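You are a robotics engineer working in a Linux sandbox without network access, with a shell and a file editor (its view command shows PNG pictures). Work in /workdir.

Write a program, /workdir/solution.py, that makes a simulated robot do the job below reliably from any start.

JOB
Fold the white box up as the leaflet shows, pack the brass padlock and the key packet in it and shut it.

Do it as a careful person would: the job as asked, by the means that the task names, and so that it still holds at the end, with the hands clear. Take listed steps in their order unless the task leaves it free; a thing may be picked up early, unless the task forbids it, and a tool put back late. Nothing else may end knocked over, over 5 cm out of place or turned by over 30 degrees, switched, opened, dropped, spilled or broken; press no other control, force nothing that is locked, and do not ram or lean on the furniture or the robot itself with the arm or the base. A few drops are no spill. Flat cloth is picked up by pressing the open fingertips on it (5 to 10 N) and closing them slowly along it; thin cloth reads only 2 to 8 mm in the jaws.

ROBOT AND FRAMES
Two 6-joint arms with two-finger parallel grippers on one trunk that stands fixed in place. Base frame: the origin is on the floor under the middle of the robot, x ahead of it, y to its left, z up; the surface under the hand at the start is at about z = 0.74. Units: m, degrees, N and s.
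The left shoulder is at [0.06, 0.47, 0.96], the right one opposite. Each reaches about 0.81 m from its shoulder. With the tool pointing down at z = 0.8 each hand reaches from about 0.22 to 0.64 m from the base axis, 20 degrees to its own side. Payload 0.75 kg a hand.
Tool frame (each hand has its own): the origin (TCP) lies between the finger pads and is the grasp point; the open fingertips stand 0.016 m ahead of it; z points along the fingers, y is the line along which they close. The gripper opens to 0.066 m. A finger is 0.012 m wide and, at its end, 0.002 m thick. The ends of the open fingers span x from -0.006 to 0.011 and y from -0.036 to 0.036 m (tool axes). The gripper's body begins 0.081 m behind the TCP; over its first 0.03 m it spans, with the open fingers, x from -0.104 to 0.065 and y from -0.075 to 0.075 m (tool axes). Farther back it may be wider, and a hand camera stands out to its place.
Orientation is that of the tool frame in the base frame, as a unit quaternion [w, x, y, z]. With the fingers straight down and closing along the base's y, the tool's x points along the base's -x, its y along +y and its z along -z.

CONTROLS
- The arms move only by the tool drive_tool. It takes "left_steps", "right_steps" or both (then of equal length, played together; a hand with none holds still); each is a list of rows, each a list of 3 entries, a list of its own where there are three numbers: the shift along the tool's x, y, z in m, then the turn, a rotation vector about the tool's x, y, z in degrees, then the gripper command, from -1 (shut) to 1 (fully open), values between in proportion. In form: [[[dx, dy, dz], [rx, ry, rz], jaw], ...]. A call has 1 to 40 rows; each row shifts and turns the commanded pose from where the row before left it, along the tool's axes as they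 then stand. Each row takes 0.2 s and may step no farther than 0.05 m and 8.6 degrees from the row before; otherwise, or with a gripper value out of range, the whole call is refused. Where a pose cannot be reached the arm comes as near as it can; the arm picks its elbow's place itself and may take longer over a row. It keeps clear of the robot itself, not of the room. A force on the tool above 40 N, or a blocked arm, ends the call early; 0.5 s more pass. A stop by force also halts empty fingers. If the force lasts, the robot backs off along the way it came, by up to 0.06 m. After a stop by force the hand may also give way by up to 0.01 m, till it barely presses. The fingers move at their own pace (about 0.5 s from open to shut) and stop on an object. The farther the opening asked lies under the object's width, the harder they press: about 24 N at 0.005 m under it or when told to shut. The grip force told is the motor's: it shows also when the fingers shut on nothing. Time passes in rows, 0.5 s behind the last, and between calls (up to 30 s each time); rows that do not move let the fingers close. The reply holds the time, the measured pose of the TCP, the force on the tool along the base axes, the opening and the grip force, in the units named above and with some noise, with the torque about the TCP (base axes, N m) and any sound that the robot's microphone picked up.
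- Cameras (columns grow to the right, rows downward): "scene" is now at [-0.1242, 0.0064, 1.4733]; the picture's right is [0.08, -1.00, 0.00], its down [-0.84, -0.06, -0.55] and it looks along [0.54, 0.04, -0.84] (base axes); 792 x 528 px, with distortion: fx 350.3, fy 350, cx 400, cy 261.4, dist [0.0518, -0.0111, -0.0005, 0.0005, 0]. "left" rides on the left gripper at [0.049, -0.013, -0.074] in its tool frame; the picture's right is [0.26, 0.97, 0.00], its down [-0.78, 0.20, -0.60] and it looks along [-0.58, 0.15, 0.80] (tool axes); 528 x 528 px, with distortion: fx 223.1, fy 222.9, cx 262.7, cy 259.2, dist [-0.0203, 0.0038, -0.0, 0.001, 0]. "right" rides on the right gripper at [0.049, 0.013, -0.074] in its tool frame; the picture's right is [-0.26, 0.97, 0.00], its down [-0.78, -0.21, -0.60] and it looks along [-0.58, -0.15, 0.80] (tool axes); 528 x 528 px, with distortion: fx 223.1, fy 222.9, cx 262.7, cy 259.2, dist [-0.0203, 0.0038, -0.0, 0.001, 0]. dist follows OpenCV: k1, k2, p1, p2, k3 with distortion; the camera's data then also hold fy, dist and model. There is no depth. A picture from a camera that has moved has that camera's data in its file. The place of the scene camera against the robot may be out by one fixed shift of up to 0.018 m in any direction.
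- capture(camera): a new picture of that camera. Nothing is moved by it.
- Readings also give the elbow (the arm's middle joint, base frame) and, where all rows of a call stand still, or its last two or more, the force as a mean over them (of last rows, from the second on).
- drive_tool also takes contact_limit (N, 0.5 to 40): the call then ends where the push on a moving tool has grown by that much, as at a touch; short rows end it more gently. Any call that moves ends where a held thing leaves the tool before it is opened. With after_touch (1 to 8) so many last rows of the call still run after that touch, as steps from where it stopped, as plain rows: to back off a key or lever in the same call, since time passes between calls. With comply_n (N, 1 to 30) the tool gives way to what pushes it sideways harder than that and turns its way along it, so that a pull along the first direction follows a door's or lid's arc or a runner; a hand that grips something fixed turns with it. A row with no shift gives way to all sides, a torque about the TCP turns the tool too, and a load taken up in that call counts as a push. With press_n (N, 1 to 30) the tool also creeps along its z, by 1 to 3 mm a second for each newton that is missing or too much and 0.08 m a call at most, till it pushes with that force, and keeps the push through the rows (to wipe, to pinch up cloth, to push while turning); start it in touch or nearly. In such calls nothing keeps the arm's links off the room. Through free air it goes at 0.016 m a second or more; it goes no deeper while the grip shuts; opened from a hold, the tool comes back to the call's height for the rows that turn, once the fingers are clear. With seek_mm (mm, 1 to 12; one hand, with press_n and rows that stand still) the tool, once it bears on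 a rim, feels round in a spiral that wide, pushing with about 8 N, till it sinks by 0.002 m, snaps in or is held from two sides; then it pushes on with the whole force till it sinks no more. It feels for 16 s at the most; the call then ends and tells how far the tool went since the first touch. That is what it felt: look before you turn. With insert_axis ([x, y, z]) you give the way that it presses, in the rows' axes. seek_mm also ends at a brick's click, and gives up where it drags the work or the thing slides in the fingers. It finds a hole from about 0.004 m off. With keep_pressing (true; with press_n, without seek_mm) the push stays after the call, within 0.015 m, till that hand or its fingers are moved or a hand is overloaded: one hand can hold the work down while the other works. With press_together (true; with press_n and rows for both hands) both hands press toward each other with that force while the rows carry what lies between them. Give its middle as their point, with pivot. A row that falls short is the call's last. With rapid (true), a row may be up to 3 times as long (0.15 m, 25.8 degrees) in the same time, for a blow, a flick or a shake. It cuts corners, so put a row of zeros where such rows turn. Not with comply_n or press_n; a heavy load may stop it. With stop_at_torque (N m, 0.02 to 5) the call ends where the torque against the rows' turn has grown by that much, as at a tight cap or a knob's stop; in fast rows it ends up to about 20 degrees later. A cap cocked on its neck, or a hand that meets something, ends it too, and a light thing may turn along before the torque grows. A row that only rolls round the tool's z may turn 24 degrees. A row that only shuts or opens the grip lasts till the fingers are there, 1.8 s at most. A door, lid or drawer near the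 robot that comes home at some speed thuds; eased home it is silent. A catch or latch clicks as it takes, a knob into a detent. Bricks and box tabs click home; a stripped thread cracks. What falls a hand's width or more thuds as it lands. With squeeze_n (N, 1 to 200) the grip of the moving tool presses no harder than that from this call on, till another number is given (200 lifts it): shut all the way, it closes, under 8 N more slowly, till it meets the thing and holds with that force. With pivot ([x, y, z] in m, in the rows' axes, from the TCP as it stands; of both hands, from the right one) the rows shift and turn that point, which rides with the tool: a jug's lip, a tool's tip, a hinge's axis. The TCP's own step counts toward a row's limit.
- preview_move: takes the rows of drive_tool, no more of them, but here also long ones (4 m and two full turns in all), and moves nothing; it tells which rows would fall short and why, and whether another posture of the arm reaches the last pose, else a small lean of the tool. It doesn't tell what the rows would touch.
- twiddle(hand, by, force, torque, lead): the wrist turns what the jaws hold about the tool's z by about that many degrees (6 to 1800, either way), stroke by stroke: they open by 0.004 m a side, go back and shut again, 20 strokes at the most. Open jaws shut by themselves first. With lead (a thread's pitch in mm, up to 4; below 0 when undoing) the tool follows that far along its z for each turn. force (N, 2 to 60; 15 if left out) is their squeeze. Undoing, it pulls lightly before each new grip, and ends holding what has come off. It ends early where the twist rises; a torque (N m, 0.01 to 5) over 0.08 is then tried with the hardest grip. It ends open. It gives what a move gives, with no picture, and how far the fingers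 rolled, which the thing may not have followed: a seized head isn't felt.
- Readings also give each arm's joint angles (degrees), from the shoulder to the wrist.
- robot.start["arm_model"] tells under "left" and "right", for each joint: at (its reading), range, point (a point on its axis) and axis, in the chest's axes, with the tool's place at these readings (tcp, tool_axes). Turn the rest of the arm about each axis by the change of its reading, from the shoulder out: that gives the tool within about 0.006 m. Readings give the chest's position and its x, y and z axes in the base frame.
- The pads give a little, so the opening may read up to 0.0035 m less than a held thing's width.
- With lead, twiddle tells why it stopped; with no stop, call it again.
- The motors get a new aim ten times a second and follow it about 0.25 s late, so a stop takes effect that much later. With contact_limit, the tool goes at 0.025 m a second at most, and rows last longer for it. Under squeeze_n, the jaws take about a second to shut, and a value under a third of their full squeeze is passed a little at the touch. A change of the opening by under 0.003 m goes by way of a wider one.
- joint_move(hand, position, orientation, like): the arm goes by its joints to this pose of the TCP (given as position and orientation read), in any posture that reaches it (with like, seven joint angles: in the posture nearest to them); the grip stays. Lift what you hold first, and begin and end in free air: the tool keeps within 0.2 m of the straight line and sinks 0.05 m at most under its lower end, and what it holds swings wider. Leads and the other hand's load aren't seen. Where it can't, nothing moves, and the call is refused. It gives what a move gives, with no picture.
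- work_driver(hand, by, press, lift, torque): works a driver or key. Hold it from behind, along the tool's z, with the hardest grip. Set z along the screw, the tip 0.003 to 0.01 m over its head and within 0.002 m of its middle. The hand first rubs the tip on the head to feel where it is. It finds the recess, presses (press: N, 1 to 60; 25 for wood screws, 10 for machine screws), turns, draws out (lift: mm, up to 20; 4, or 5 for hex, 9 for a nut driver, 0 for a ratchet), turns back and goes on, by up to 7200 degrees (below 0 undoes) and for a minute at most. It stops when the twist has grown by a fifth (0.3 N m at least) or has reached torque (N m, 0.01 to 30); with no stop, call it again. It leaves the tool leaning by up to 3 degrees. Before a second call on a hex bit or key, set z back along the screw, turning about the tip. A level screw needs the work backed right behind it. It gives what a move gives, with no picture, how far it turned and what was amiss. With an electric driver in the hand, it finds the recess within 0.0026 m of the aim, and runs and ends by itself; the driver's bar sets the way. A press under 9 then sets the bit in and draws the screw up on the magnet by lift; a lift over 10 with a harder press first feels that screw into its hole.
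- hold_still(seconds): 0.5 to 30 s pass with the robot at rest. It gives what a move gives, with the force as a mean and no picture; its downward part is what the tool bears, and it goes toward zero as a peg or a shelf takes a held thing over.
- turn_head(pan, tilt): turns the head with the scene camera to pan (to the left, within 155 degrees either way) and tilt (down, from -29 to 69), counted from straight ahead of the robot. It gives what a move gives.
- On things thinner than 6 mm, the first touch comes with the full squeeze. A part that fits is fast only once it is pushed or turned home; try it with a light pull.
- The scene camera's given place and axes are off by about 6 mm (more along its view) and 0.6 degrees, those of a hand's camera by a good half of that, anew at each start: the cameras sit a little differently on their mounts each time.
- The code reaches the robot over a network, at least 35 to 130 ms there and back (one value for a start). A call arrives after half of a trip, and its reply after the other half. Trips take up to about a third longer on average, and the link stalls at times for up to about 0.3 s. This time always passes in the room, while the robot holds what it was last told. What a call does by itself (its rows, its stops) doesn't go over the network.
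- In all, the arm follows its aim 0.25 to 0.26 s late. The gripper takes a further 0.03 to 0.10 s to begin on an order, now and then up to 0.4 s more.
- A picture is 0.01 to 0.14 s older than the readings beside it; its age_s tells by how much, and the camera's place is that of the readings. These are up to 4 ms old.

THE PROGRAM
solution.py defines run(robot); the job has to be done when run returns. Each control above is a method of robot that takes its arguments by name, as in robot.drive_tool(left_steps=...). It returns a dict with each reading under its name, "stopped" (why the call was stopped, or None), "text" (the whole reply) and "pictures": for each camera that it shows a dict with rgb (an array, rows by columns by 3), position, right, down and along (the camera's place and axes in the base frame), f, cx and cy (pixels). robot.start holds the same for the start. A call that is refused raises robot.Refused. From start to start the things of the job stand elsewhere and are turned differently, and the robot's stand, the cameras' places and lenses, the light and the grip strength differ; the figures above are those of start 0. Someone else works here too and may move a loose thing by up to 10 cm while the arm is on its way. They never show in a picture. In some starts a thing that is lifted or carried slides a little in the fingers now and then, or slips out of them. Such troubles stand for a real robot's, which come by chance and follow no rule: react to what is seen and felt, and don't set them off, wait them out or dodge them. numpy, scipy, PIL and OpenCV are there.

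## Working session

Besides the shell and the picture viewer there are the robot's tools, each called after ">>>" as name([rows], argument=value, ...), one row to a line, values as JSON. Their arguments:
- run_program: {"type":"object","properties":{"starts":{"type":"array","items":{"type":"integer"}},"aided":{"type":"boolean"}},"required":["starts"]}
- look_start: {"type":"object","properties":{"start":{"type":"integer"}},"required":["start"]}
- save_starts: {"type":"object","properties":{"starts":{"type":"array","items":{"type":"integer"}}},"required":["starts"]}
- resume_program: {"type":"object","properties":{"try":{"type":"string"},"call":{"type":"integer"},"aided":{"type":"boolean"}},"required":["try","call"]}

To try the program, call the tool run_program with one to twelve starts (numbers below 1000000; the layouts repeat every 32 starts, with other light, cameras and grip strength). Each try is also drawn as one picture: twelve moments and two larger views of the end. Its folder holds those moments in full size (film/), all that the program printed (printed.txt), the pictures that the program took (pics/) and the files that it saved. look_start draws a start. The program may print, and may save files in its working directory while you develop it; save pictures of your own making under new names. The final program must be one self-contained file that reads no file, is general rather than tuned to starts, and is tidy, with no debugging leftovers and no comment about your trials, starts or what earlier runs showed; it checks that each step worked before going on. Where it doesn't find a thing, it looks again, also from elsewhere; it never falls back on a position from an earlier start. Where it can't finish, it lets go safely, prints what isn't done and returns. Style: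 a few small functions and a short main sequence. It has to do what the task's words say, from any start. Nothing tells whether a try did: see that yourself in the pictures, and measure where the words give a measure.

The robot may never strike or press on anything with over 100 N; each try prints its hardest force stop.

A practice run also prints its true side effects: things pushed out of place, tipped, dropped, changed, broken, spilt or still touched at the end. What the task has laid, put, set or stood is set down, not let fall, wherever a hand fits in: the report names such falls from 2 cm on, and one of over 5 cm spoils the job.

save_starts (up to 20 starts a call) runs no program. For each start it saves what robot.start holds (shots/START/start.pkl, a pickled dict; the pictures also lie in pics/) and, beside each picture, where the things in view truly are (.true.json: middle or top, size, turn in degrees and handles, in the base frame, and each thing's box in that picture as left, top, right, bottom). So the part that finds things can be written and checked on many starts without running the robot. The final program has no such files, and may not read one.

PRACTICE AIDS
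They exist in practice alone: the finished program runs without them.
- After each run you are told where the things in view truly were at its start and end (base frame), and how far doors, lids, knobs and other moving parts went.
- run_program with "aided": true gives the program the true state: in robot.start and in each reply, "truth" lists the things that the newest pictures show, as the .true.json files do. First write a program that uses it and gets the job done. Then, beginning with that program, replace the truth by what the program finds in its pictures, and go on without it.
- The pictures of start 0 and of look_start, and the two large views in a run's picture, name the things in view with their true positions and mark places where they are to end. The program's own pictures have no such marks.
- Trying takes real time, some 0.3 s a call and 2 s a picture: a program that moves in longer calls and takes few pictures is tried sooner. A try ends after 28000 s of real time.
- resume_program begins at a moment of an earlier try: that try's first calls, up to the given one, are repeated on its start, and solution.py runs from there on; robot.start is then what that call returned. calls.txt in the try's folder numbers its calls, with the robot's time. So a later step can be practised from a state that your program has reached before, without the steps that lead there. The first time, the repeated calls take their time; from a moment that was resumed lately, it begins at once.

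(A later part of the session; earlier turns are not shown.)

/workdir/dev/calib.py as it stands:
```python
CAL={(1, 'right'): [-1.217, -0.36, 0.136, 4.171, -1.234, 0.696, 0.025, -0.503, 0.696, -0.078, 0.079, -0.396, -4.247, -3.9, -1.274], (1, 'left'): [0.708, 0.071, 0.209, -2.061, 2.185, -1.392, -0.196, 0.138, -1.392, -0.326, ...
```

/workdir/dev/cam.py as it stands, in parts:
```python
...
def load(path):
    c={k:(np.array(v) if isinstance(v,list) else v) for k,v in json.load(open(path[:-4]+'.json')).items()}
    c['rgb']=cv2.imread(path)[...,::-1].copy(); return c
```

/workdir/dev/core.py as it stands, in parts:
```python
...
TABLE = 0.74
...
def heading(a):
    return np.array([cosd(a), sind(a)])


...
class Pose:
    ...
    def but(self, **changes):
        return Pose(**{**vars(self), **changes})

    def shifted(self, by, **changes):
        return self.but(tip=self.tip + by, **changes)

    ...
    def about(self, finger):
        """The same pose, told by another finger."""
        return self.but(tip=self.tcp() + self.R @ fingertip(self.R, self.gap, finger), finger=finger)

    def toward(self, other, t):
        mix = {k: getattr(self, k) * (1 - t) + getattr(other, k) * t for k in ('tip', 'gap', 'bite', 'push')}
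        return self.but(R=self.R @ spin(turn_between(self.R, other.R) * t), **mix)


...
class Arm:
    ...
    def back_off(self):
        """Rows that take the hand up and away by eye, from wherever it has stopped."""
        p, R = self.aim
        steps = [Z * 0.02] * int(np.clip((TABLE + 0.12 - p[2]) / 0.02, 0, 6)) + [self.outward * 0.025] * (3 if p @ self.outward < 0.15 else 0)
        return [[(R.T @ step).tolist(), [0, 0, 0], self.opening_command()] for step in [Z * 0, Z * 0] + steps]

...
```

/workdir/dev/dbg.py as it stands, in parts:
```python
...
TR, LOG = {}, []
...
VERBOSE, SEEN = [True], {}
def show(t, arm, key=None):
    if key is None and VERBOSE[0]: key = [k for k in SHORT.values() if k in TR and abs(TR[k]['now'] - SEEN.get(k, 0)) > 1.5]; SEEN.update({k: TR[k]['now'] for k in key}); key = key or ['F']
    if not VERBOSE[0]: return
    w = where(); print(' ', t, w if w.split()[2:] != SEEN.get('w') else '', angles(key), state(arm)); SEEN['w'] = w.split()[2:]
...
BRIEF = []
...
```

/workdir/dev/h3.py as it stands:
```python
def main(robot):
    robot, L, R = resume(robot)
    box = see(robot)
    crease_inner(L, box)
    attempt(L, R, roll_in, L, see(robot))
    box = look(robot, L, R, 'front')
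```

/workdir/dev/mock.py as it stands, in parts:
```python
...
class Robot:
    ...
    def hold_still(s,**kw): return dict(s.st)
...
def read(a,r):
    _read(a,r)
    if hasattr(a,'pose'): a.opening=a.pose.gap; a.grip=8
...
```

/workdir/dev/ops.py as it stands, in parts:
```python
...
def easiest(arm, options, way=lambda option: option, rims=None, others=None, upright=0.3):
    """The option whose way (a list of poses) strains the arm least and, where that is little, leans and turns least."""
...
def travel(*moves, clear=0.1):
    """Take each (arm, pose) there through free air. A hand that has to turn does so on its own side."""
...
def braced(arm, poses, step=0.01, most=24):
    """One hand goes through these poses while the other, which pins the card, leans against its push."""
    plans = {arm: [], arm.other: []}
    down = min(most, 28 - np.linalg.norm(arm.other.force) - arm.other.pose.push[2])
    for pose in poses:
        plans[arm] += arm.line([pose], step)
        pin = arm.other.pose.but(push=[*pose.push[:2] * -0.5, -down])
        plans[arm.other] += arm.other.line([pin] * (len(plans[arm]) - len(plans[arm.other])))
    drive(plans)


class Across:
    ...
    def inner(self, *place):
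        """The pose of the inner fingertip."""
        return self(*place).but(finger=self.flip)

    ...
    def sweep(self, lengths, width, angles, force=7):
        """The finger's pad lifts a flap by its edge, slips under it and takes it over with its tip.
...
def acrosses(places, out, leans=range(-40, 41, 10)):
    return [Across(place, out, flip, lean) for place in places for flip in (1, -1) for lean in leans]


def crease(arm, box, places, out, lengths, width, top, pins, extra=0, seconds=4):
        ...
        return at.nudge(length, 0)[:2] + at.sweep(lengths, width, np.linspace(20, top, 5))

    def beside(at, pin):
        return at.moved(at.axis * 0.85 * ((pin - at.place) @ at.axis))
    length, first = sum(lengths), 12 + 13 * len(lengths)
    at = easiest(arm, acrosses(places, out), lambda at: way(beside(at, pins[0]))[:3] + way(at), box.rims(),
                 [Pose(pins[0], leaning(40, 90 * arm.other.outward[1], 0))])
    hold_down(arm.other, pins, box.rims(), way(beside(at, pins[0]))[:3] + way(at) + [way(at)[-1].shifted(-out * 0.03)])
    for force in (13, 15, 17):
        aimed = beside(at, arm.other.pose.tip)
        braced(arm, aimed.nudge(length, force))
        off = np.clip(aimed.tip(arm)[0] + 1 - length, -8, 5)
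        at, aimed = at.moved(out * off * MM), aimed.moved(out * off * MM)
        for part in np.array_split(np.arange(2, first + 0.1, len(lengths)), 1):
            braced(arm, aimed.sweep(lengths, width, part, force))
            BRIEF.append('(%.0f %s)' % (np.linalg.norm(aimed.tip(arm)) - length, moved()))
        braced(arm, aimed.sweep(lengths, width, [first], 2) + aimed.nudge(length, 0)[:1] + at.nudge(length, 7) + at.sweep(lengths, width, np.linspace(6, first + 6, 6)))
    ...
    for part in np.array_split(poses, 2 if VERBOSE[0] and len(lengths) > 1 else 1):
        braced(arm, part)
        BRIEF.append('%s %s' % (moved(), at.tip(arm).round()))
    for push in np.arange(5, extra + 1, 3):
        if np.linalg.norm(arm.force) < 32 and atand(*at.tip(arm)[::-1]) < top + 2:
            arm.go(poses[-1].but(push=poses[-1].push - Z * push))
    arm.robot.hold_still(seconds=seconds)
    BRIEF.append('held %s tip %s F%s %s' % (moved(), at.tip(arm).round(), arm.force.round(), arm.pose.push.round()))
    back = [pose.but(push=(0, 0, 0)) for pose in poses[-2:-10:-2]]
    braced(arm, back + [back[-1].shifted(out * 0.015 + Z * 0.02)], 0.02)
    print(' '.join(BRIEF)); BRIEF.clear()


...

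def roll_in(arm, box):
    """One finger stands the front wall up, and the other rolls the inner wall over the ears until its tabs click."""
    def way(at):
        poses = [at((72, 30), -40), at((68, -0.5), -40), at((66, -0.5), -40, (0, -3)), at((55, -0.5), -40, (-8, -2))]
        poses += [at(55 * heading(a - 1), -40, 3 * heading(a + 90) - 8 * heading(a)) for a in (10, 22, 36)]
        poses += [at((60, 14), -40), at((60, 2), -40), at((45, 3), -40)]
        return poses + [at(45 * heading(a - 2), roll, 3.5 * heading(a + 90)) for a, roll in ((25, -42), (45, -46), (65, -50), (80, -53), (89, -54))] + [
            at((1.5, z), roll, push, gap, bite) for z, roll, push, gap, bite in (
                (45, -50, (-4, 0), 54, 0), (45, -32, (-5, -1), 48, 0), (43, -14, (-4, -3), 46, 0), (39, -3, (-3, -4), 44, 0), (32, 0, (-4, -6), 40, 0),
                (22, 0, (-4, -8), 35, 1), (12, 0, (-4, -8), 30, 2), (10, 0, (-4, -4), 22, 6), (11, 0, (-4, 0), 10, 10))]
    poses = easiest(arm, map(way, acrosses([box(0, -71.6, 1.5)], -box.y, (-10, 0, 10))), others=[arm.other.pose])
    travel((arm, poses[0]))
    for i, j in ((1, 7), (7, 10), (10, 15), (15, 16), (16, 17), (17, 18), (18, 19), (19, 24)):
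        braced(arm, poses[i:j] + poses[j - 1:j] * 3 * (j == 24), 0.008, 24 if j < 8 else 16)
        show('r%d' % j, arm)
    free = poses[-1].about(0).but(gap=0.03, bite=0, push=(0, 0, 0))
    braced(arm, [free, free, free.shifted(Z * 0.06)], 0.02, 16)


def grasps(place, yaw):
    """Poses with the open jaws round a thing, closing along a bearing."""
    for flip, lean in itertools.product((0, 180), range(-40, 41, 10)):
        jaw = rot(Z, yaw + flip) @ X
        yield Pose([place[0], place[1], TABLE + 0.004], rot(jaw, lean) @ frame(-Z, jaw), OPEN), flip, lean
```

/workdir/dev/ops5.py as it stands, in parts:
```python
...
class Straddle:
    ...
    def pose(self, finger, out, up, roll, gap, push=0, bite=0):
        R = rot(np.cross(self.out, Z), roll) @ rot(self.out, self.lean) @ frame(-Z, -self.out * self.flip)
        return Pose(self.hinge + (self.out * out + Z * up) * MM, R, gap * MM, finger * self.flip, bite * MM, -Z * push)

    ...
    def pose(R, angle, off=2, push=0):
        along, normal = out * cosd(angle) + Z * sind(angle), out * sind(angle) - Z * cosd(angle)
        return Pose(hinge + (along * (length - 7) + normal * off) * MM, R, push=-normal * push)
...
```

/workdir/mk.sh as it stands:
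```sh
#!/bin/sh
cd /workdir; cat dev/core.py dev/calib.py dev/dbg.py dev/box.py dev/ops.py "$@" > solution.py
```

```bash
cd /workdir; python3 - <<'E'
s=open('dev/ops.py').read()
a=s.index('def roll_in'); b=s.index('def grasps')
s=s[:a]+'''def roll_in(arm, box):
    """One finger stands the front wall up and rolls the inner wall over the ears. The other backs it until the tabs click."""
    def way(at):
        poses = [at.inner((128, 14), -42, (0, 0), 0), at.inner((122, 3), -42, (0, 0), 0), at.inner((104, 3), -42, (-3, 0), 0)]
        poses += [at.inner(far * heading(a), -42, 1.8 * heading(a + 90) - pull * heading(a), gap) for a, far, pull, gap in (
            (15, 102, 3, 0), (30, 98, 2, 0), (50, 94, 1, 0), (70, 91, 0, 0), (88, 89, 0, 20), (106, 88, 0, 44))]
        poses += [at.inner((0, 53) + far * heading(a), roll, 4 * heading(a + 90), gap) for a, far, roll, gap in ((135, 40, -38, 56), (152, 43, -30, 52))]
        return poses + [at((1.5, z), roll, push, gap, bite) for z, roll, push, gap, bite in (
            (44, -22, (-5, -2), 47, 0), (42, -11, (-4, -3), 46, 0), (39, -3, (-3, -4), 44, 0), (32, 0, (-4, -6), 40, 0),
            (22, 0, (-4, -8), 35, 1), (12, 0, (-4, -8), 30, 2), (10, 0, (-4, -4), 22, 6), (11, 0, (-4, 0), 10, 10))]
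    poses = easiest(arm, map(way, acrosses([box(0, -71.6, 1.5)], -box.y, (-10, 0, 10))), others=[arm.other.pose])
    travel((arm, poses[0]))
    for i, j in ((1, 3), (3, 4), (4, 6), (6, 8), (8, 9), (9, 10), (10, 11), (11, 12), (12, 13), (13, 14), (14, 19)):
        braced(arm, poses[i:j] + poses[j - 1:j] * 3 * (j == 19), 0.01, 16)
        show('r%d' % j, arm)
    free = poses[-1].about(0).but(gap=0.03, bite=0, push=(0, 0, 0))
    braced(arm, [free, free, free.shifted(Z * 0.06)], 0.02, 16)


'''+s[b:]
s=s.replace('top=122','top=64')
s=s.replace("back = [pose.but(push=(0, 0, 0)) for pose in poses[-2:-10:-2]]","back = [pose.but(push=(0, 0, 0)) for pose in at.sweep(lengths, width, top * np.array([0.92, 0.8, 0.7, 0.58]))]")
open('dev/ops.py','w').write(s)
E
./mk.sh dev/h3.py
```

```text
(no output)
```

>>> resume_program(try="050_start23", call=97, aided=true)

```text
start 23: the program ran to its end; ended at 259 s after 29 calls; force stops 0; side effects: none; picture: runs/053_start23/film.png
truly, at the start (base frame, m): white box middle [0.424, -0.049, 0.741], turned -173.0 degrees; brass padlock middle [0.382, 0.335, 0.748], turned -17.0 degrees; white box inside top [0.424, -0.051, 0.743], turned -173.0 degrees; key packet middle [0.422, 0.204, 0.748], turned -35.0 degrees; white box right side middle [0.312, -0.062, 0.741], turned to -0.0 degrees (shut 90.0, open 0.0); white box right front ear middle [0.3, 0.034, 0.741], turned to -0.0 degrees (shut 90.0, open 0.0); white box right back ear middle [0.323, -0.159, 0.741], turned to 0.0 degrees (shut 90.0, open 0.0); white box front wall middle [0.413, 0.048, 0.741], turned to -0.0 degrees (shut 90.0, open 0.0); white box back wall middle [0.436, -0.147, 0.741], turned to -0.0 degrees (shut 90.0, open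 0.0); white box wall top middle [0.409, 0.078, 0.741], turned to -0.0 degrees (shut 90.0, open 0.0); white box inner wall middle [0.406, 0.107, 0.741], turned to -0.0 degrees (shut 90.0, open 0.0); white box left side middle [0.536, -0.036, 0.741], turned to -0.0 degrees (shut 90.0, open 0.0); white box right lid wing middle [0.345, -0.254, 0.741], turned to 0.0 degrees (shut 90.0, open 0.0); white box left front ear middle [0.525, 0.061, 0.741], turned to -0.0 degrees (shut 90.0, open 0.0); white box lid middle [0.446, -0.239, 0.741], turned to -0.0 degrees (shut 90.0, open 0.0); white box left back ear middle [0.548, -0.133, 0.741], turned to 0.0 degrees (shut 90.0, open 0.0)
truly, at the end (base frame, m): white box middle [0.382, -0.025, 0.741], turned 178.0 degrees; brass padlock middle [0.457, 0.272, 0.748], turned 0.0 degrees; white box inside top [0.382, -0.027, 0.743], turned 178.0 degrees; key packet middle [0.328, 0.27, 0.748], turned -90.0 degrees; white box inner wall middle [0.385, 0.06, 0.808], turned to 31.5 degrees (shut 90.0, open 0.0); white box wall top middle [0.386, 0.079, 0.786], turned to 51.5 degrees (shut 90.0, open 0.0); white box lid middle [0.374, -0.216, 0.742], turned to -0.1 degrees (shut 90.0, open 0.0); white box front wall middle [0.385, 0.063, 0.762], turned to 51.3 degrees (shut 90.0, open 0.0); white box right back ear middle [0.322, -0.091, 0.768], turned to 90.6 degrees (shut 90.0, open 0.0); white box right front ear middle [0.327, 0.046, 0.768], turned to 89.3 degrees (shut 90.0, open 0.0); white box back wall middle [0.378, -0.123, 0.742], turned to 0.1 degrees (shut 90.0, open 0.0); white box right lid wing middle [0.272, -0.215, 0.742], turned to 0.0 degrees (shut 90.0, open 0.0); white box left back ear middle [0.436, -0.096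, 0.768], turned to 88.6 degrees (shut 90.0, open 0.0); white box left front ear middle [0.441, 0.042, 0.768], turned to 89.3 degrees (shut 90.0, open 0.0); white box lid flap middle [0.371, -0.304, 0.742], turned to 0.0 degrees (shut 90.0, open 0.0); white box left lid wing middle [0.476, -0.223, 0.742], turned to 0.0 degrees (shut 90.0, open 0.0)
truly, parts that move: white box right side turns from 90 (shut) to 0 (open) degrees: -0 at the start, -0 to 90.1 on the way, 90 at the end; white box right front ear turns from 90 (shut) to 0 (open) degrees: -0 at the start, -0 to 91.2 on the way, 89.3 at the end; white box right back ear turns from 90 (shut) to 0 (open) degrees: 0 at the start, 0 to 90.7 on the way, 90.6 at the end; white box front wall turns from 90 (shut) to 0 (open) degrees: -0 at the start, -0.1 to 90.5 on the way, 51.3 at the end; white box back wall turns from 90 (shut) to 0 (open) degrees: -0 at the start, -0 to 0.4 on the way, 0.1 at the end; white box wall top turns from 90 (shut) to 0 (open) degrees: -0 at the start, -0.1 to 94.8 on the way, 51.5 at the end; white box inner wall turns from 90 (shut) to 0 (open) degrees: -0 at the start, -0.2 to 65.8 on the way, 31.5 at the end; white box left side turns from 90 (shut) to 0 (open) degrees: -0 at the start, -0 to 90.2 on the way, 90.1 at the end
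(-1 R=90 L=90 rf=90 lf=91 rb=91 lb=89 T=18 I=17) off 1 2nd(-1 F=5) t226 box 382 -23 741 178.0 t0 F=1 T=30 I=19 [39. 38.] T=39 [33. 41.] held - tip [33. 41.] F[-13.  19.   6.] [-0. -5. -2.]
  r3 t237 box 383 -23 741 178.0 t0 T=18 I=7 l e[-3 -2  1] r[0 0 0] F[-8  7  6] g0.0/18
  r4  F=8 T=24 I=9 l e[-3 -5  1] r[0 0 0] F[ 3  0 -9] g0.0/17
  r6  F=31 T=32 I=13 l e[-1  1 -1] r[0 0 0] F[ 1  3 -8] g0.0/18
  r8  F=68 T=35 l e[ 1 -1  4] r[0 0 0] F[-7  8  4] g20.1/0
  r9  F=86 l e[ 0 -1  5] r[0 0 0] F[-5  8  7] g44.2/0
  r10  F=90 l e[-1 -3  2] r[0 0 0] F[-2  4  4] g56.4/0
  r11  T=48 I=17 l e[-2  2  0] r[0 1 1] F[-8  9  6] g52.3/0
  r12  T=62 l e[-2  0  3] r[0 0 0] F[-10  16   6] g47.6/0
  r13  T=75 l e[-2  0  3] r[0 0 0] F[-9 16  6] g46.8/3
  r14  T=92 l e[-1  1  0] r[0 0 0] F[-7 13  5] g44.3/0
  r19  F=89 T=95 I=66 l e[3 1 6] r[-1 -1  0] F[ 12 -13  -4] g21.0/20
front t259 box 382 -25 741 178.0 t0 R=90 L=90 rf=89 lf=89 rb=91 lb=89 F=51 T=52 I=32 l0.49 r0.35 l0.61
```

```bash
cd /workdir; python3 - <<'E'
s=open('dev/ops.py').read()
s=s.replace("(22, 0, (-4, -8), 35, 1), (12, 0, (-4, -8), 30, 2), (10, 0, (-4, -4), 22, 6), (11, 0, (-4, 0), 10, 10))]",
"(20, 2, (-4, -6), 37, 0), (8, 4, (-4, -6), 35, 0), (9, 0, (-4, 0), 26, 6), (11, -5, (-4, 3), 16, 10), (13, -10, (-4, 3), 10, 10))]")
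s=s.replace("((1, 3), (3, 4), (4, 6), (6, 8), (8, 9), (9, 10), (10, 11), (11, 12), (12, 13), (13, 14), (14, 19))","((1, 9), (9, 14), (14, 17), (17, 20))").replace("j == 19","j == 20")
open('dev/ops.py','w').write(s)
E
./mk.sh dev/h3.py
```

```text
(no output)
```

>>> resume_program(try="050_start23", call=97, aided=true)

```text
start 23: the program ran to its end; ended at 254 s after 22 calls; force stops 0; side effects: none; picture: runs/054_start23/film.png
truly, at the start (base frame, m): white box middle [0.424, -0.049, 0.741], turned -173.0 degrees; brass padlock middle [0.382, 0.335, 0.748], turned -17.0 degrees; white box inside top [0.424, -0.051, 0.743], turned -173.0 degrees; key packet middle [0.422, 0.204, 0.748], turned -35.0 degrees; white box right side middle [0.312, -0.062, 0.741], turned to -0.0 degrees (shut 90.0, open 0.0); white box right front ear middle [0.3, 0.034, 0.741], turned to -0.0 degrees (shut 90.0, open 0.0); white box right back ear middle [0.323, -0.159, 0.741], turned to 0.0 degrees (shut 90.0, open 0.0); white box front wall middle [0.413, 0.048, 0.741], turned to -0.0 degrees (shut 90.0, open 0.0); white box back wall middle [0.436, -0.147, 0.741], turned to -0.0 degrees (shut 90.0, open 0.0); white box wall top middle [0.409, 0.078, 0.741], turned to -0.0 degrees (shut 90.0, open 0.0); white box inner wall middle [0.406, 0.107, 0.741], turned to -0.0 degrees (shut 90.0, open 0.0); white box left side middle [0.536, -0.036, 0.741], turned to -0.0 degrees (shut 90.0, open 0.0); white box right lid wing middle [0.345, -0.254, 0.741], turned to 0.0 degrees (shut 90.0, open 0.0); white box left front ear middle [0.525, 0.061, 0.741], turned to -0.0 degrees (shut 90.0, open 0.0); white box lid middle [0.446, -0.239, 0.741], turned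 to -0.0 degrees (shut 90.0, open 0.0); white box left back ear middle [0.548, -0.133, 0.741], turned to 0.0 degrees (shut 90.0, open 0.0)
truly, at the end (base frame, m): white box middle [0.381, -0.024, 0.741], turned 178.0 degrees; brass padlock middle [0.457, 0.272, 0.748], turned 0.0 degrees; white box inside top [0.381, -0.026, 0.743], turned 178.0 degrees; key packet middle [0.328, 0.27, 0.748], turned -90.0 degrees; white box wall top middle [0.384, 0.081, 0.786], turned to 51.9 degrees (shut 90.0, open 0.0); white box inner wall middle [0.383, 0.056, 0.8], turned to 53.2 degrees (shut 90.0, open 0.0); white box lid middle [0.376, -0.215, 0.742], turned to -0.1 degrees (shut 90.0, open 0.0); white box front wall middle [0.383, 0.065, 0.762], turned to 50.5 degrees (shut 90.0, open 0.0); white box right back ear middle [0.322, -0.09, 0.768], turned to 90.6 degrees (shut 90.0, open 0.0); white box back wall middle [0.378, -0.122, 0.742], turned to 0.1 degrees (shut 90.0, open 0.0); white box right lid wing middle [0.274, -0.215, 0.742], turned to 0.0 degrees (shut 90.0, open 0.0); white box left back ear middle [0.436, -0.094, 0.768], turned to 88.5 degrees (shut 90.0, open 0.0); white box lid flap middle [0.373, -0.303, 0.742], turned to 0.0 degrees (shut 90.0, open 0.0); white box left lid wing middle [0.478, -0.221, 0.742], turned to 0.0 degrees (shut 90.0, open 0.0); white box right side middle [0.295, -0.022, 0.768], turned to 90.0 degrees (shut 90.0, open 0.0); white box left side middle [0.468, -0.026, 0.768], turned to 90.1 degrees (shut 90.0, open 0.0)
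truly, parts that move: white box right side turns from 90 (shut) to 0 (open) degrees: -0 at the start, -0 to 90.1 on the way, 90 at the end; white box right front ear turns from 90 (shut) to 0 (open) degrees: -0 at the start, -0 to 91.1 on the way, 89.1 at the end; white box right back ear turns from 90 (shut) to 0 (open) degrees: 0 at the start, 0 to 90.7 on the way, 90.6 at the end; white box front wall turns from 90 (shut) to 0 (open) degrees: -0 at the start, -0.1 to 90.5 on the way, 50.5 at the end; white box back wall turns from 90 (shut) to 0 (open) degrees: -0 at the start, -0 to 2.6 on the way, 0.1 at the end; white box wall top turns from 90 (shut) to 0 (open) degrees: -0 at the start, -0.2 to 97 on the way, 51.9 at the end; white box inner wall turns from 90 (shut) to 0 (open) degrees: -0 at the start, -0.2 to 99 on the way, 53.2 at the end; white box left side turns from 90 (shut) to 0 (open) degrees: -0 at the start, -0 to 90.2 on the way, 90.1 at the end
(-1 R=90 L=90 rf=90 lf=91 rb=91 lb=89 T=18 I=17) off 1 2nd(-1 F=5) t226 box 382 -23 741 178.0 t0 F=2 T=27 I=19 [41. 38.] F=-0 T=38 [34. 41.] held - tip [34. 41.] F[-11.  19.   8.] [-0. -5. -2.]
  r9 t242 box 383 -23 741 178.0 t0 F=87 T=32 I=14 l e[ 1 -1  5] r[0 0 0] F[-6  7  6] g44.1/1
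  r14  F=90 T=88 I=17 l e[-1  1  2] r[0 0 0] F[-7 12  4] g45.3/1
  r17  T=97 I=51 l e[ 0  2 -1] r[0 0 0] F[0 5 5] g36.0/6
  r20 t248 box 383 -22 744 178.0 t2 T=73 I=99 B=3 l e[-1  1 -2] r[0 0 0] F[ 14 -13 -13] g15.7/21
front t253 box 381 -24 741 178.0 t0 R=90 L=90 rf=89 lf=89 rb=91 lb=88 F=50 T=52 I=53 l0.49 r0.35 l0.80
```

```bash
cd /workdir; python3 - <<'E'
s=open('dev/ops.py').read()
s=s.replace("(8, 4, (-4, -6), 35, 0), (9, 0, (-4, 0), 26, 6), (11, -5, (-4, 3), 16, 10), (13, -10, (-4, 3), 10, 10))]",
"(9, 4, (-3, -6), 36, 0), (9, 3, (-3, 0), 26, 6), (11, 2, (-3, 2), 16, 10), (12, 1, (-3, 2), 10, 10))]")
open('dev/ops.py','w').write(s)
E
./mk.sh dev/h3.py
```

```text
(no output)
```

>>> resume_program(try="050_start23", call=97, aided=true)

```text
start 23: the program ran to its end; ended at 254 s after 22 calls; force stops 0; side effects: none; picture: runs/055_start23/film.png
truly, at the start (base frame, m): white box middle [0.424, -0.049, 0.741], turned -173.0 degrees; brass padlock middle [0.382, 0.335, 0.748], turned -17.0 degrees; white box inside top [0.424, -0.051, 0.743], turned -173.0 degrees; key packet middle [0.422, 0.204, 0.748], turned -35.0 degrees; white box right side middle [0.312, -0.062, 0.741], turned to -0.0 degrees (shut 90.0, open 0.0); white box right front ear middle [0.3, 0.034, 0.741], turned to -0.0 degrees (shut 90.0, open 0.0); white box right back ear middle [0.323, -0.159, 0.741], turned to 0.0 degrees (shut 90.0, open 0.0); white box front wall middle [0.413, 0.048, 0.741], turned to -0.0 degrees (shut 90.0, open 0.0); white box back wall middle [0.436, -0.147, 0.741], turned to -0.0 degrees (shut 90.0, open 0.0); white box wall top middle [0.409, 0.078, 0.741], turned to -0.0 degrees (shut 90.0, open 0.0); white box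 inner wall middle [0.406, 0.107, 0.741], turned to -0.0 degrees (shut 90.0, open 0.0); white box left side middle [0.536, -0.036, 0.741], turned to -0.0 degrees (shut 90.0, open 0.0); white box right lid wing middle [0.345, -0.254, 0.741], turned to 0.0 degrees (shut 90.0, open 0.0); white box left front ear middle [0.525, 0.061, 0.741], turned to -0.0 degrees (shut 90.0, open 0.0); white box lid middle [0.446, -0.239, 0.741], turned to -0.0 degrees (shut 90.0, open 0.0); white box left back ear middle [0.548, -0.133, 0.741], turned to 0.0 degrees (shut 90.0, open 0.0)
truly, at the end (base frame, m): white box middle [0.382, -0.024, 0.741], turned 178.0 degrees; brass padlock middle [0.457, 0.272, 0.748], turned 0.0 degrees; white box inside top [0.382, -0.026, 0.743], turned 178.0 degrees; key packet middle [0.328, 0.27, 0.748], turned -90.0 degrees; white box wall top middle [0.384, 0.044, 0.796], turned to 69.9 degrees (shut 90.0, open 0.0); white box lid middle [0.375, -0.215, 0.742], turned to -0.1 degrees (shut 90.0, open 0.0); white box front wall middle [0.384, 0.047, 0.768], turned to 89.6 degrees (shut 90.0, open 0.0); white box right back ear middle [0.322, -0.09, 0.768], turned to 90.6 degrees (shut 90.0, open 0.0); white box inner wall middle [0.384, 0.039, 0.771], turned to 105.6 degrees (shut 90.0, open 0.0); white box back wall middle [0.378, -0.122, 0.742], turned to 0.0 degrees (shut 90.0, open 0.0); white box right lid wing middle [0.273, -0.215, 0.742], turned to 0.0 degrees (shut 90.0, open 0.0); white box left back ear middle [0.437, -0.095, 0.768], turned to 88.5 degrees (shut 90.0, open 0.0); white box lid flap middle [0.372, -0.304, 0.742], turned to 0.0 degrees (shut 90.0, open 0.0); white box left lid wing middle [0.477, -0.222, 0.742], turned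 to 0.0 degrees (shut 90.0, open 0.0); white box right side middle [0.295, -0.021, 0.768], turned to 90.0 degrees (shut 90.0, open 0.0); white box left side middle [0.468, -0.027, 0.768], turned to 90.1 degrees (shut 90.0, open 0.0)
truly, parts that move: white box right side turns from 90 (shut) to 0 (open) degrees: -0 at the start, -0 to 90.1 on the way, 90 at the end; white box right front ear turns from 90 (shut) to 0 (open) degrees: -0 at the start, -0 to 91.1 on the way, 89.6 at the end; white box right back ear turns from 90 (shut) to 0 (open) degrees: 0 at the start, 0 to 90.7 on the way, 90.6 at the end; white box front wall turns from 90 (shut) to 0 (open) degrees: -0 at the start, -0.1 to 90.5 on the way, 89.6 at the end; white box back wall turns from 90 (shut) to 0 (open) degrees: -0 at the start, -0 to 2.3 on the way, 0 at the end; white box wall top turns from 90 (shut) to 0 (open) degrees: -0 at the start, -0 to 96.7 on the way, 69.9 at the end; white box inner wall turns from 90 (shut) to 0 (open) degrees: -0 at the start, -0.1 to 105.8 on the way, 105.6 at the end; white box left side turns from 90 (shut) to 0 (open) degrees: -0 at the start, -0 to 90.2 on the way, 90.1 at the end
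(-1 R=90 L=90 rf=90 lf=91 rb=91 lb=89 T=18 I=17) off 1 2nd(-2 F=4) t226 box 382 -23 741 178.0 t0 F=2 T=30 I=19 [39. 38.] F=-0 T=39 [33. 42.] held - tip [33. 42.] F[-12.  19.   8.] [-0. -5. -2.]
  r9 t242 box 383 -23 741 178.0 t0 F=85 T=34 I=14 l e[ 1 -2  5] r[0 0 1] F[-6  8  6] g44.3/0
  r14  F=90 T=88 I=17 l e[-1  1  2] r[-1  0  0] F[-7 13  5] g45.7/1
  r17  T=97 I=51 l e[-1  1 -2] r[0 0 0] F[-1  5  5] g36.3/8
  r20 t249 box 383 -23 744 178.0 t2 T=71 I=104 B=2 l e[-1  0  0] r[0 0 0] F[ 6 -7 -8] g12.6/19
front t254 box 382 -24 741 178.0 t0 R=90 L=90 rf=90 lf=90 rb=91 lb=88 F=90 T=70 I=106 l0.49 r0.35 l0.81
```

```bash
cd /workdir; python3 - <<'E'
s=open('dev/ops.py').read()
s=s.replace("""    free = poses[-1].about(0).but(gap=0.03""","""    for k in range(3):
        arm.read(arm.robot.hold_still(seconds=1.5)); print('hold', TR['T']['now'], TR['I']['now'], arm.opening, arm.grip)
    for push in (6, 10, 14):
        if arm.opening > 0.0098:
            braced(arm, [poses[-1].but(push=-push * box.y - 0 * Z)] * 3, 0.01, 24); show('push', arm)
    free = poses[-1].about(0).but(gap=0.03""")
open('dev/ops.py','w').write(s)
E
./mk.sh dev/h3.py
```

```text
(no output)
```

>>> resume_program(try="050_start23", call=97, aided=true)

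```text
start 23: the program ran to its end; ended at 217 s after 6 calls; force stops 1, the hardest at 40 N; side effects: pk box is still touched; pk box inner is still touched; picture: runs/056_start23/film.png
truly, at the start (base frame, m): white box middle [0.424, -0.049, 0.741], turned -173.0 degrees; brass padlock middle [0.382, 0.335, 0.748], turned -17.0 degrees; white box inside top [0.424, -0.051, 0.743], turned -173.0 degrees; key packet middle [0.422, 0.204, 0.748], turned -35.0 degrees; white box right side middle [0.312, -0.062, 0.741], turned to -0.0 degrees (shut 90.0, open 0.0); white box right front ear middle [0.3, 0.034, 0.741], turned to -0.0 degrees (shut 90.0, open 0.0); white box right back ear middle [0.323, -0.159, 0.741], turned to 0.0 degrees (shut 90.0, open 0.0); white box front wall middle [0.413, 0.048, 0.741], turned to -0.0 degrees (shut 90.0, open 0.0); white box back wall middle [0.436, -0.147, 0.741], turned to -0.0 degrees (shut 90.0, open 0.0); white box wall top middle [0.409, 0.078, 0.741], turned to -0.0 degrees (shut 90.0, open 0.0); white box inner wall middle [0.406, 0.107, 0.741], turned to -0.0 degrees (shut 90.0, open 0.0); white box left side middle [0.536, -0.036, 0.741], turned to -0.0 degrees (shut 90.0, open 0.0); white box right lid wing middle [0.345, -0.254, 0.741], turned to 0.0 degrees (shut 90.0, open 0.0); white box left front ear middle [0.525, 0.061, 0.741], turned to -0.0 degrees (shut 90.0, open 0.0); white box lid middle [0.446, -0.239, 0.741], turned to -0.0 degrees (shut 90.0, open 0.0); white box left back ear middle [0.548, -0.133, 0.741], turned to 0.0 degrees (shut 90.0, open 0.0)
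truly, at the end (base frame, m): white box middle [0.382, -0.023, 0.741], turned 178.0 degrees; brass padlock middle [0.457, 0.272, 0.748], turned 0.0 degrees; white box inside top [0.382, -0.025, 0.743], turned 178.0 degrees; key packet middle [0.328, 0.27, 0.748], turned -90.0 degrees; white box inner wall middle [0.388, 0.134, 0.742], turned to -0.2 degrees (shut 90.0, open 0.0); white box wall top middle [0.387, 0.105, 0.742], turned to -0.1 degrees (shut 90.0, open 0.0); white box back wall middle [0.379, -0.121, 0.742], turned to 0.1 degrees (shut 90.0, open 0.0); white box front wall middle [0.386, 0.075, 0.742], turned to 0.2 degrees (shut 90.0, open 0.0); white box right back ear middle [0.323, -0.089, 0.768], turned to 90.7 degrees (shut 90.0, open 0.0); white box left back ear middle [0.437, -0.094, 0.768], turned to 88.7 degrees (shut 90.0, open 0.0); white box right front ear middle [0.327, 0.047, 0.768], turned to 90.1 degrees (shut 90.0, open 0.0); white box left front ear middle [0.442, 0.042, 0.768], turned to 91.1 degrees (shut 90.0, open 0.0); white box right side middle [0.296, -0.02, 0.768], turned to 89.6 degrees (shut 90.0, open 0.0); white box left side middle [0.469, -0.026, 0.768], turned to 90.2 degrees (shut 90.0, open 0.0); white box lid middle [0.376, -0.214, 0.742], turned to -0.1 degrees (shut 90.0, open 0.0); white box right lid wing middle [0.274, -0.214, 0.742], turned to 0.0 degrees (shut 90.0, open 0.0)
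truly, parts that move: white box right side turns from 90 (shut) to 0 (open) degrees: -0 at the start, -0 to 89.6 on the way, 89.6 at the end; white box right front ear turns from 90 (shut) to 0 (open) degrees: -0 at the start, -0 to 90.1 on the way, 90.1 at the end; white box right back ear turns from 90 (shut) to 0 (open) degrees: 0 at the start, 0 to 90.7 on the way, 90.7 at the end; white box front wall turns from 90 (shut) to 0 (open) degrees: -0 at the start, -0 to 0.2 on the way, 0.2 at the end; white box back wall turns from 90 (shut) to 0 (open) degrees: -0 at the start, -0 to 0.1 on the way, 0.1 at the end; white box wall top turns from 90 (shut) to 0 (open) degrees: -0 at the start, -0.1 to -0 on the way, -0.1 at the end; white box inner wall turns from 90 (shut) to 0 (open) degrees: -0 at the start, -0.2 to -0 on the way, -0.2 at the end; white box left side turns from 90 (shut) to 0 (open) degrees: -0 at the start, -0 to 90.2 on the way, 90.2 at the end
  ! 217.1 stopped in row 7 (right hand): the force on the tool passed its limit at 40 N (the readings are from after the stop); the commanded pose is now the measured one
TROUBLE the arms were stopped: stopped in row 7 (right hand): the force on the tool passed its limit at 40 N (the readings are from after the stop); the commanded pose is now the measured one t217 box 382 -23 741 178.0 t0 R=90 L=90 rf=90 lf=91 rb=91 lb=89 l0.49 r0.35
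```

```bash
cd /workdir; tail -7 runs/056_start23/calls.txt; python3 - <<'E'
s=open('dev/ops.py').read()
s=s.replace("""    plans = {arm: [], arm.other: []}
    down =""","""    plans = {arm: [], arm.other: []}
    if VERBOSE[0]: BRIEF.append('<%s%s>' % (arm.other.force.round().astype(int), arm.other.pose.push.round().astype(int)))
    down =""")
open('dev/ops.py','w').write(s)
E
./mk.sh dev/h3.py
```

```text
97 205.1 s capture
98 205.2 s capture
99 206.1 s joint_move
100 207.0 s joint_move
101 213.1 s drive_tool
102 215.0 s drive_tool
103 217.1 s drive_tool
```

>>> resume_program(try="050_start23", call=97, aided=true)

```text
start 23: the program ran to its end; ended at 254 s after 23 calls; force stops 0; side effects: none; picture: runs/057_start23/film.png
truly, at the start (base frame, m): white box middle [0.424, -0.049, 0.741], turned -173.0 degrees; brass padlock middle [0.382, 0.335, 0.748], turned -17.0 degrees; white box inside top [0.424, -0.051, 0.743], turned -173.0 degrees; key packet middle [0.422, 0.204, 0.748], turned -35.0 degrees; white box right side middle [0.312, -0.062, 0.741], turned to -0.0 degrees (shut 90.0, open 0.0); white box right front ear middle [0.3, 0.034, 0.741], turned to -0.0 degrees (shut 90.0, open 0.0); white box right back ear middle [0.323, -0.159, 0.741], turned to 0.0 degrees (shut 90.0, open 0.0); white box front wall middle [0.413, 0.048, 0.741], turned to -0.0 degrees (shut 90.0, open 0.0); white box back wall middle [0.436, -0.147, 0.741], turned to -0.0 degrees (shut 90.0, open 0.0); white box wall top middle [0.409, 0.078, 0.741], turned to -0.0 degrees (shut 90.0, open 0.0); white box inner wall middle [0.406, 0.107, 0.741], turned to -0.0 degrees (shut 90.0, open 0.0); white box left side middle [0.536, -0.036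, 0.741], turned to -0.0 degrees (shut 90.0, open 0.0); white box right lid wing middle [0.345, -0.254, 0.741], turned to 0.0 degrees (shut 90.0, open 0.0); white box left front ear middle [0.525, 0.061, 0.741], turned to -0.0 degrees (shut 90.0, open 0.0); white box lid middle [0.446, -0.239, 0.741], turned to -0.0 degrees (shut 90.0, open 0.0); white box left back ear middle [0.548, -0.133, 0.741], turned to 0.0 degrees (shut 90.0, open 0.0)
truly, at the end (base frame, m): white box middle [0.379, 0.057, 0.741], turned 179.0 degrees; brass padlock middle [0.457, 0.272, 0.748], turned 0.0 degrees; white box inside top [0.379, 0.055, 0.743], turned 179.0 degrees; key packet middle [0.328, 0.27, 0.748], turned -90.0 degrees; white box inner wall middle [0.38, 0.145, 0.809], turned to 26.1 degrees (shut 90.0, open 0.0); white box wall top middle [0.38, 0.162, 0.785], turned to 54.0 degrees (shut 90.0, open 0.0); white box lid middle [0.377, -0.134, 0.742], turned to -0.4 degrees (shut 90.0, open 0.0); white box front wall middle [0.38, 0.146, 0.762], turned to 49.5 degrees (shut 90.0, open 0.0); white box right back ear middle [0.321, -0.011, 0.768], turned to 88.9 degrees (shut 90.0, open 0.0); white box right front ear middle [0.323, 0.126, 0.768], turned to 89.2 degrees (shut 90.0, open 0.0); white box back wall middle [0.378, -0.041, 0.742], turned to 0.3 degrees (shut 90.0, open 0.0); white box right lid wing middle [0.275, -0.136, 0.742], turned to 0.1 degrees (shut 90.0, open 0.0); white box left back ear middle [0.436, -0.013, 0.768], turned to 88.0 degrees (shut 90.0, open 0.0); white box left front ear middle [0.437, 0.125, 0.768], turned to 89.3 degrees (shut 90.0, open 0.0); white box lid flap middle [0.377, -0.223, 0.742], turned to 1.3 degrees (shut 90.0,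 open 0.0); white box left lid wing middle [0.479, -0.138, 0.742], turned to 0.1 degrees (shut 90.0, open 0.0)
truly, parts that move: white box right side turns from 90 (shut) to 0 (open) degrees: -0 at the start, -0 to 90.2 on the way, 90.1 at the end; white box right front ear turns from 90 (shut) to 0 (open) degrees: -0 at the start, -0 to 91.6 on the way, 89.2 at the end; white box right back ear turns from 90 (shut) to 0 (open) degrees: 0 at the start, 0 to 90.7 on the way, 88.9 at the end; white box front wall turns from 90 (shut) to 0 (open) degrees: -0 at the start, -0.1 to 90.5 on the way, 49.5 at the end; white box back wall turns from 90 (shut) to 0 (open) degrees: -0 at the start, -1.1 to 0.3 on the way, 0.3 at the end; white box wall top turns from 90 (shut) to 0 (open) degrees: -0 at the start, -0.1 to 96.1 on the way, 54 at the end; white box inner wall turns from 90 (shut) to 0 (open) degrees: -0 at the start, -0.2 to 52.9 on the way, 26.1 at the end; white box left side turns from 90 (shut) to 0 (open) degrees: -0 at the start, -0 to 90.2 on the way, 90.1 at the end
<[-6 -5 20][  0   0 -18]> <[ -2 -11  30][  0   6 -24]> (-1 R=90 L=90 rf=90 lf=91 rb=91 lb=89 T=18 I=17) <[ -2 -10  26][  0   6 -20]> off 1 2nd(-1 F=4) t226 box 382 -23 741 178.0 t0 <[-4 -8 25][  0   4 -20]> F=2 T=28 [41. 37.] <[-6 -9 26][  0   3 -22]> F=-0 T=39 [34. 42.] held - tip [34. 42.] F[-12.  18.   6.] [-0. -5. -2.] <[-5 -7 26][  0   2 -22]>
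  r9 t241 box 383 -23 741 178.0 t0 F=87 T=32 I=13 l e[ 1 -1  4] r[0 0 1] F[-6  7  6] g44.2/0
  r14  F=90 T=90 I=16 l e[-1  1  2] r[0 0 0] F[-8 15  4] g45.4/1
  ! 246.4 stopped in row 5 (left hand): the held thing left the tool; the commanded pose is now the measured one
TROUBLE roll_in the arms were stopped: stopped in row 5 (left hand): the held thing left the tool; the commanded pose is now the measured one t246 box 383 -22 741 178.0 t0 R=90 L=90 rf=90 lf=90 rb=91 lb=89 F=89 T=96 I=53
front t254 box 379 57 741 179.0 t0 R=90 L=90 rf=89 lf=89 rb=89 lb=88 F=50 T=54 I=26 flap=1 l0.49 r0.35 l0.81
```

```bash
cd /workdir; python3 - <<'E'
s=open('dev/ops.py').read()
a=s.index("        return poses + [at((1.5, z), roll, push, gap, bite)"); b=s.index("    free = poses[-1].about(0)")
s=s[:a]+'''        return poses + [at((1.5, z), roll, push, gap) for z, roll, push, gap in (
            (44, -22, (-5, -2), 47), (42, -11, (-4, -3), 43), (39, -3, (-3, -4), 43), (32, 0, (-3, -5), 43), (9, 1, (-3, -5), 43))]
    poses = easiest(arm, map(way, acrosses([box(0, -71.6, 1.5)], -box.y, (-10, 0, 10))), others=[arm.other.pose])
    travel((arm, poses[0]))
    for i, j in ((1, 9), (9, 16)):
        braced(arm, poses[i:j], 0.01, 16)
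        show('r%d' % j, arm)
    last = poses[-1].about(0)
    tight = last.but(tip=box(0, -68.2, 11), gap=0.01, bite=0.01, push=2 * Z)
    braced(arm, [last.but(push=Z * 0)] + [last.toward(tight, t).but(bite=0.008) for t in (0.25, 0.5, 0.75)] + [tight] * 2, 0.01, 16)
    show('tight', arm)
    for k in range(3):
        arm.read(arm.robot.hold_still(seconds=1.5)); print('hold', TR['T']['now'], TR['I']['now'], arm.opening, arm.grip)
    for push in (6, 10, 14):
        if arm.opening > 0.0098:
            braced(arm, [tight.but(push=-push * box.y - 0 * Z)] * 3, 0.01, 20); show('push', arm)
    poses.append(tight)
'''+s[b:]
s=s.replace("most=24","most=20").replace("28 - np.linalg.norm(arm.other.force)","27 - np.linalg.norm(arm.other.force)").replace("for force in (13, 15, 17):","for force in (11, 13, 15):")
open('dev/ops.py','w').write(s)
s=open('dev/core.py').read()
s=s.replace("(TABLE + 0.12 - p[2]) / 0.02, 0, 6))","(TABLE + 0.17 - p[2]) / 0.02, 0, 8))")
open('dev/core.py','w').write(s)
E
./mk.sh dev/h3.py
```

```text
(no output)
```

>>> resume_program(try="050_start23", call=97, aided=true)

```text
start 23: the program ran to its end; ended at 259 s after 24 calls; force stops 0; side effects: none; picture: runs/058_start23/film.png
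truly, at the start (base frame, m): white box middle [0.424, -0.049, 0.741], turned -173.0 degrees; brass padlock middle [0.382, 0.335, 0.748], turned -17.0 degrees; white box inside top [0.424, -0.051, 0.743], turned -173.0 degrees; key packet middle [0.422, 0.204, 0.748], turned -35.0 degrees; white box right side middle [0.312, -0.062, 0.741], turned to -0.0 degrees (shut 90.0, open 0.0); white box right front ear middle [0.3, 0.034, 0.741], turned to -0.0 degrees (shut 90.0, open 0.0); white box right back ear middle [0.323, -0.159, 0.741], turned to 0.0 degrees (shut 90.0, open 0.0); white box front wall middle [0.413, 0.048, 0.741], turned to -0.0 degrees (shut 90.0, open 0.0); white box back wall middle [0.436, -0.147, 0.741], turned to -0.0 degrees (shut 90.0, open 0.0); white box wall top middle [0.409, 0.078, 0.741], turned to -0.0 degrees (shut 90.0, open 0.0); white box inner wall middle [0.406, 0.107, 0.741], turned to -0.0 degrees (shut 90.0, open 0.0); white box left side middle [0.536, -0.036, 0.741], turned to -0.0 degrees (shut 90.0, open 0.0); white box right lid wing middle [0.345, -0.254, 0.741], turned to 0.0 degrees (shut 90.0, open 0.0); white box left front ear middle [0.525, 0.061, 0.741], turned to -0.0 degrees (shut 90.0, open 0.0); white box lid middle [0.446, -0.239, 0.741], turned to -0.0 degrees (shut 90.0, open 0.0); white box left back ear middle [0.548, -0.133, 0.741], turned to 0.0 degrees (shut 90.0, open 0.0)
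truly, at the end (base frame, m): white box middle [0.381, -0.024, 0.741], turned 178.0 degrees; brass padlock middle [0.457, 0.272, 0.748], turned 0.0 degrees; white box inside top [0.381, -0.026, 0.743], turned 178.0 degrees; key packet middle [0.328, 0.27, 0.748], turned -90.0 degrees; white box wall top middle [0.383, 0.044, 0.796], turned to 69.6 degrees (shut 90.0, open 0.0); white box lid middle [0.374, -0.216, 0.742], turned to 0.0 degrees (shut 90.0, open 0.0); white box front wall middle [0.383, 0.047, 0.768], turned to 89.8 degrees (shut 90.0, open 0.0); white box right back ear middle [0.322, -0.09, 0.768], turned to 90.6 degrees (shut 90.0, open 0.0); white box inner wall middle [0.383, 0.04, 0.771], turned to 108.5 degrees (shut 90.0, open 0.0); white box back wall middle [0.377, -0.123, 0.741], turned to -0.0 degrees (shut 90.0, open 0.0); white box right lid wing middle [0.272, -0.215, 0.742], turned to 0.0 degrees (shut 90.0, open 0.0); white box left back ear middle [0.436, -0.095, 0.768], turned to 88.5 degrees (shut 90.0, open 0.0); white box lid flap middle [0.371, -0.304, 0.742], turned to 0.0 degrees (shut 90.0, open 0.0); white box left lid wing middle [0.476, -0.222, 0.742], turned to 0.0 degrees (shut 90.0, open 0.0); white box right side middle [0.295, -0.021, 0.768], turned to 90.1 degrees (shut 90.0, open 0.0); white box left side middle [0.467, -0.027, 0.768], turned to 90.1 degrees (shut 90.0, open 0.0)
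truly, parts that move: white box right side turns from 90 (shut) to 0 (open) degrees: -0 at the start, -0 to 90.2 on the way, 90.1 at the end; white box right front ear turns from 90 (shut) to 0 (open) degrees: -0 at the start, -0 to 90.1 on the way, 89.6 at the end; white box right back ear turns from 90 (shut) to 0 (open) degrees: 0 at the start, 0 to 90.7 on the way, 90.6 at the end; white box front wall turns from 90 (shut) to 0 (open) degrees: -0 at the start, -0.1 to 90.5 on the way, 89.8 at the end; white box back wall turns from 90 (shut) to 0 (open) degrees: -0 at the start, -0 to 1.2 on the way, -0 at the end; white box wall top turns from 90 (shut) to 0 (open) degrees: -0 at the start, -0.1 to 96.2 on the way, 69.6 at the end; white box inner wall turns from 90 (shut) to 0 (open) degrees: -0 at the start, -0.1 to 109.8 on the way, 108.5 at the end; white box left side turns from 90 (shut) to 0 (open) degrees: -0 at the start, -0 to 90.2 on the way, 90.1 at the end
<[-3 -2 20][  0   0 -18]> <[ -6 -10  24][  0   5 -20]> (-0 R=90 L=90 rf=90 lf=91 rb=91 lb=89 F=3 T=14 I=14) <[ -4 -10  24][  0   5 -20]> off 1 2nd(1 F=6 T=13 I=12) t226 box 382 -23 741 178.0 t0 <[-4 -7 23][  0   4 -20]> F=2 T=24 I=16 [44. 36.] <[-2 -6 24][  0   3 -20]> F=-0 T=34 [38. 42.] held - tip [38. 42.] F[-13.  22.   8.] [-0. -5. -2.] <[-3 -5 23][  0   2 -20]>
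  r9 t241 box 383 -23 741 178.0 t0 F=90 T=28 I=10 l e[ 1 -1  4] r[0 0 0] F[-6  7  6] g43.8/0
  r16  lf=90 F=88 T=96 I=39 l e[ 0  1 -1] r[0 0 0] F[-4 11  7] g45.1/12
  tight t247 box 382 -22 743 179.0 t1 T=81 I=86 l e[-3 -3  0] r[0 0 0] F[ 5 -9 -7] g19.7/18
hold 70.3 109.8 0.0086 11.4
hold 70.3 109.8 0.0086 11.7
hold 70.3 109.8 0.0086 11.3
front t259 box 381 -24 741 178.0 t0 R=90 L=90 rf=90 lf=90 rb=91 lb=88 F=90 T=70 I=108 l0.49 r0.35 l0.76
```

```bash
cd /workdir; python3 - <<'E'
import pickle, cv2, numpy as np
d=pickle.load(open('runs/058_start23/data.pkl','rb'))[-1]
ims=[np.rot90(d['pics'][c]['rgb'],2) for c in ('left','right')]
cv2.imwrite('tmp/a.png',cv2.resize(np.hstack(ims)[:,:,::-1],None,fx=1.5,fy=1.5,interpolation=cv2.INTER_CUBIC))
E
```

```text
(no output)
```

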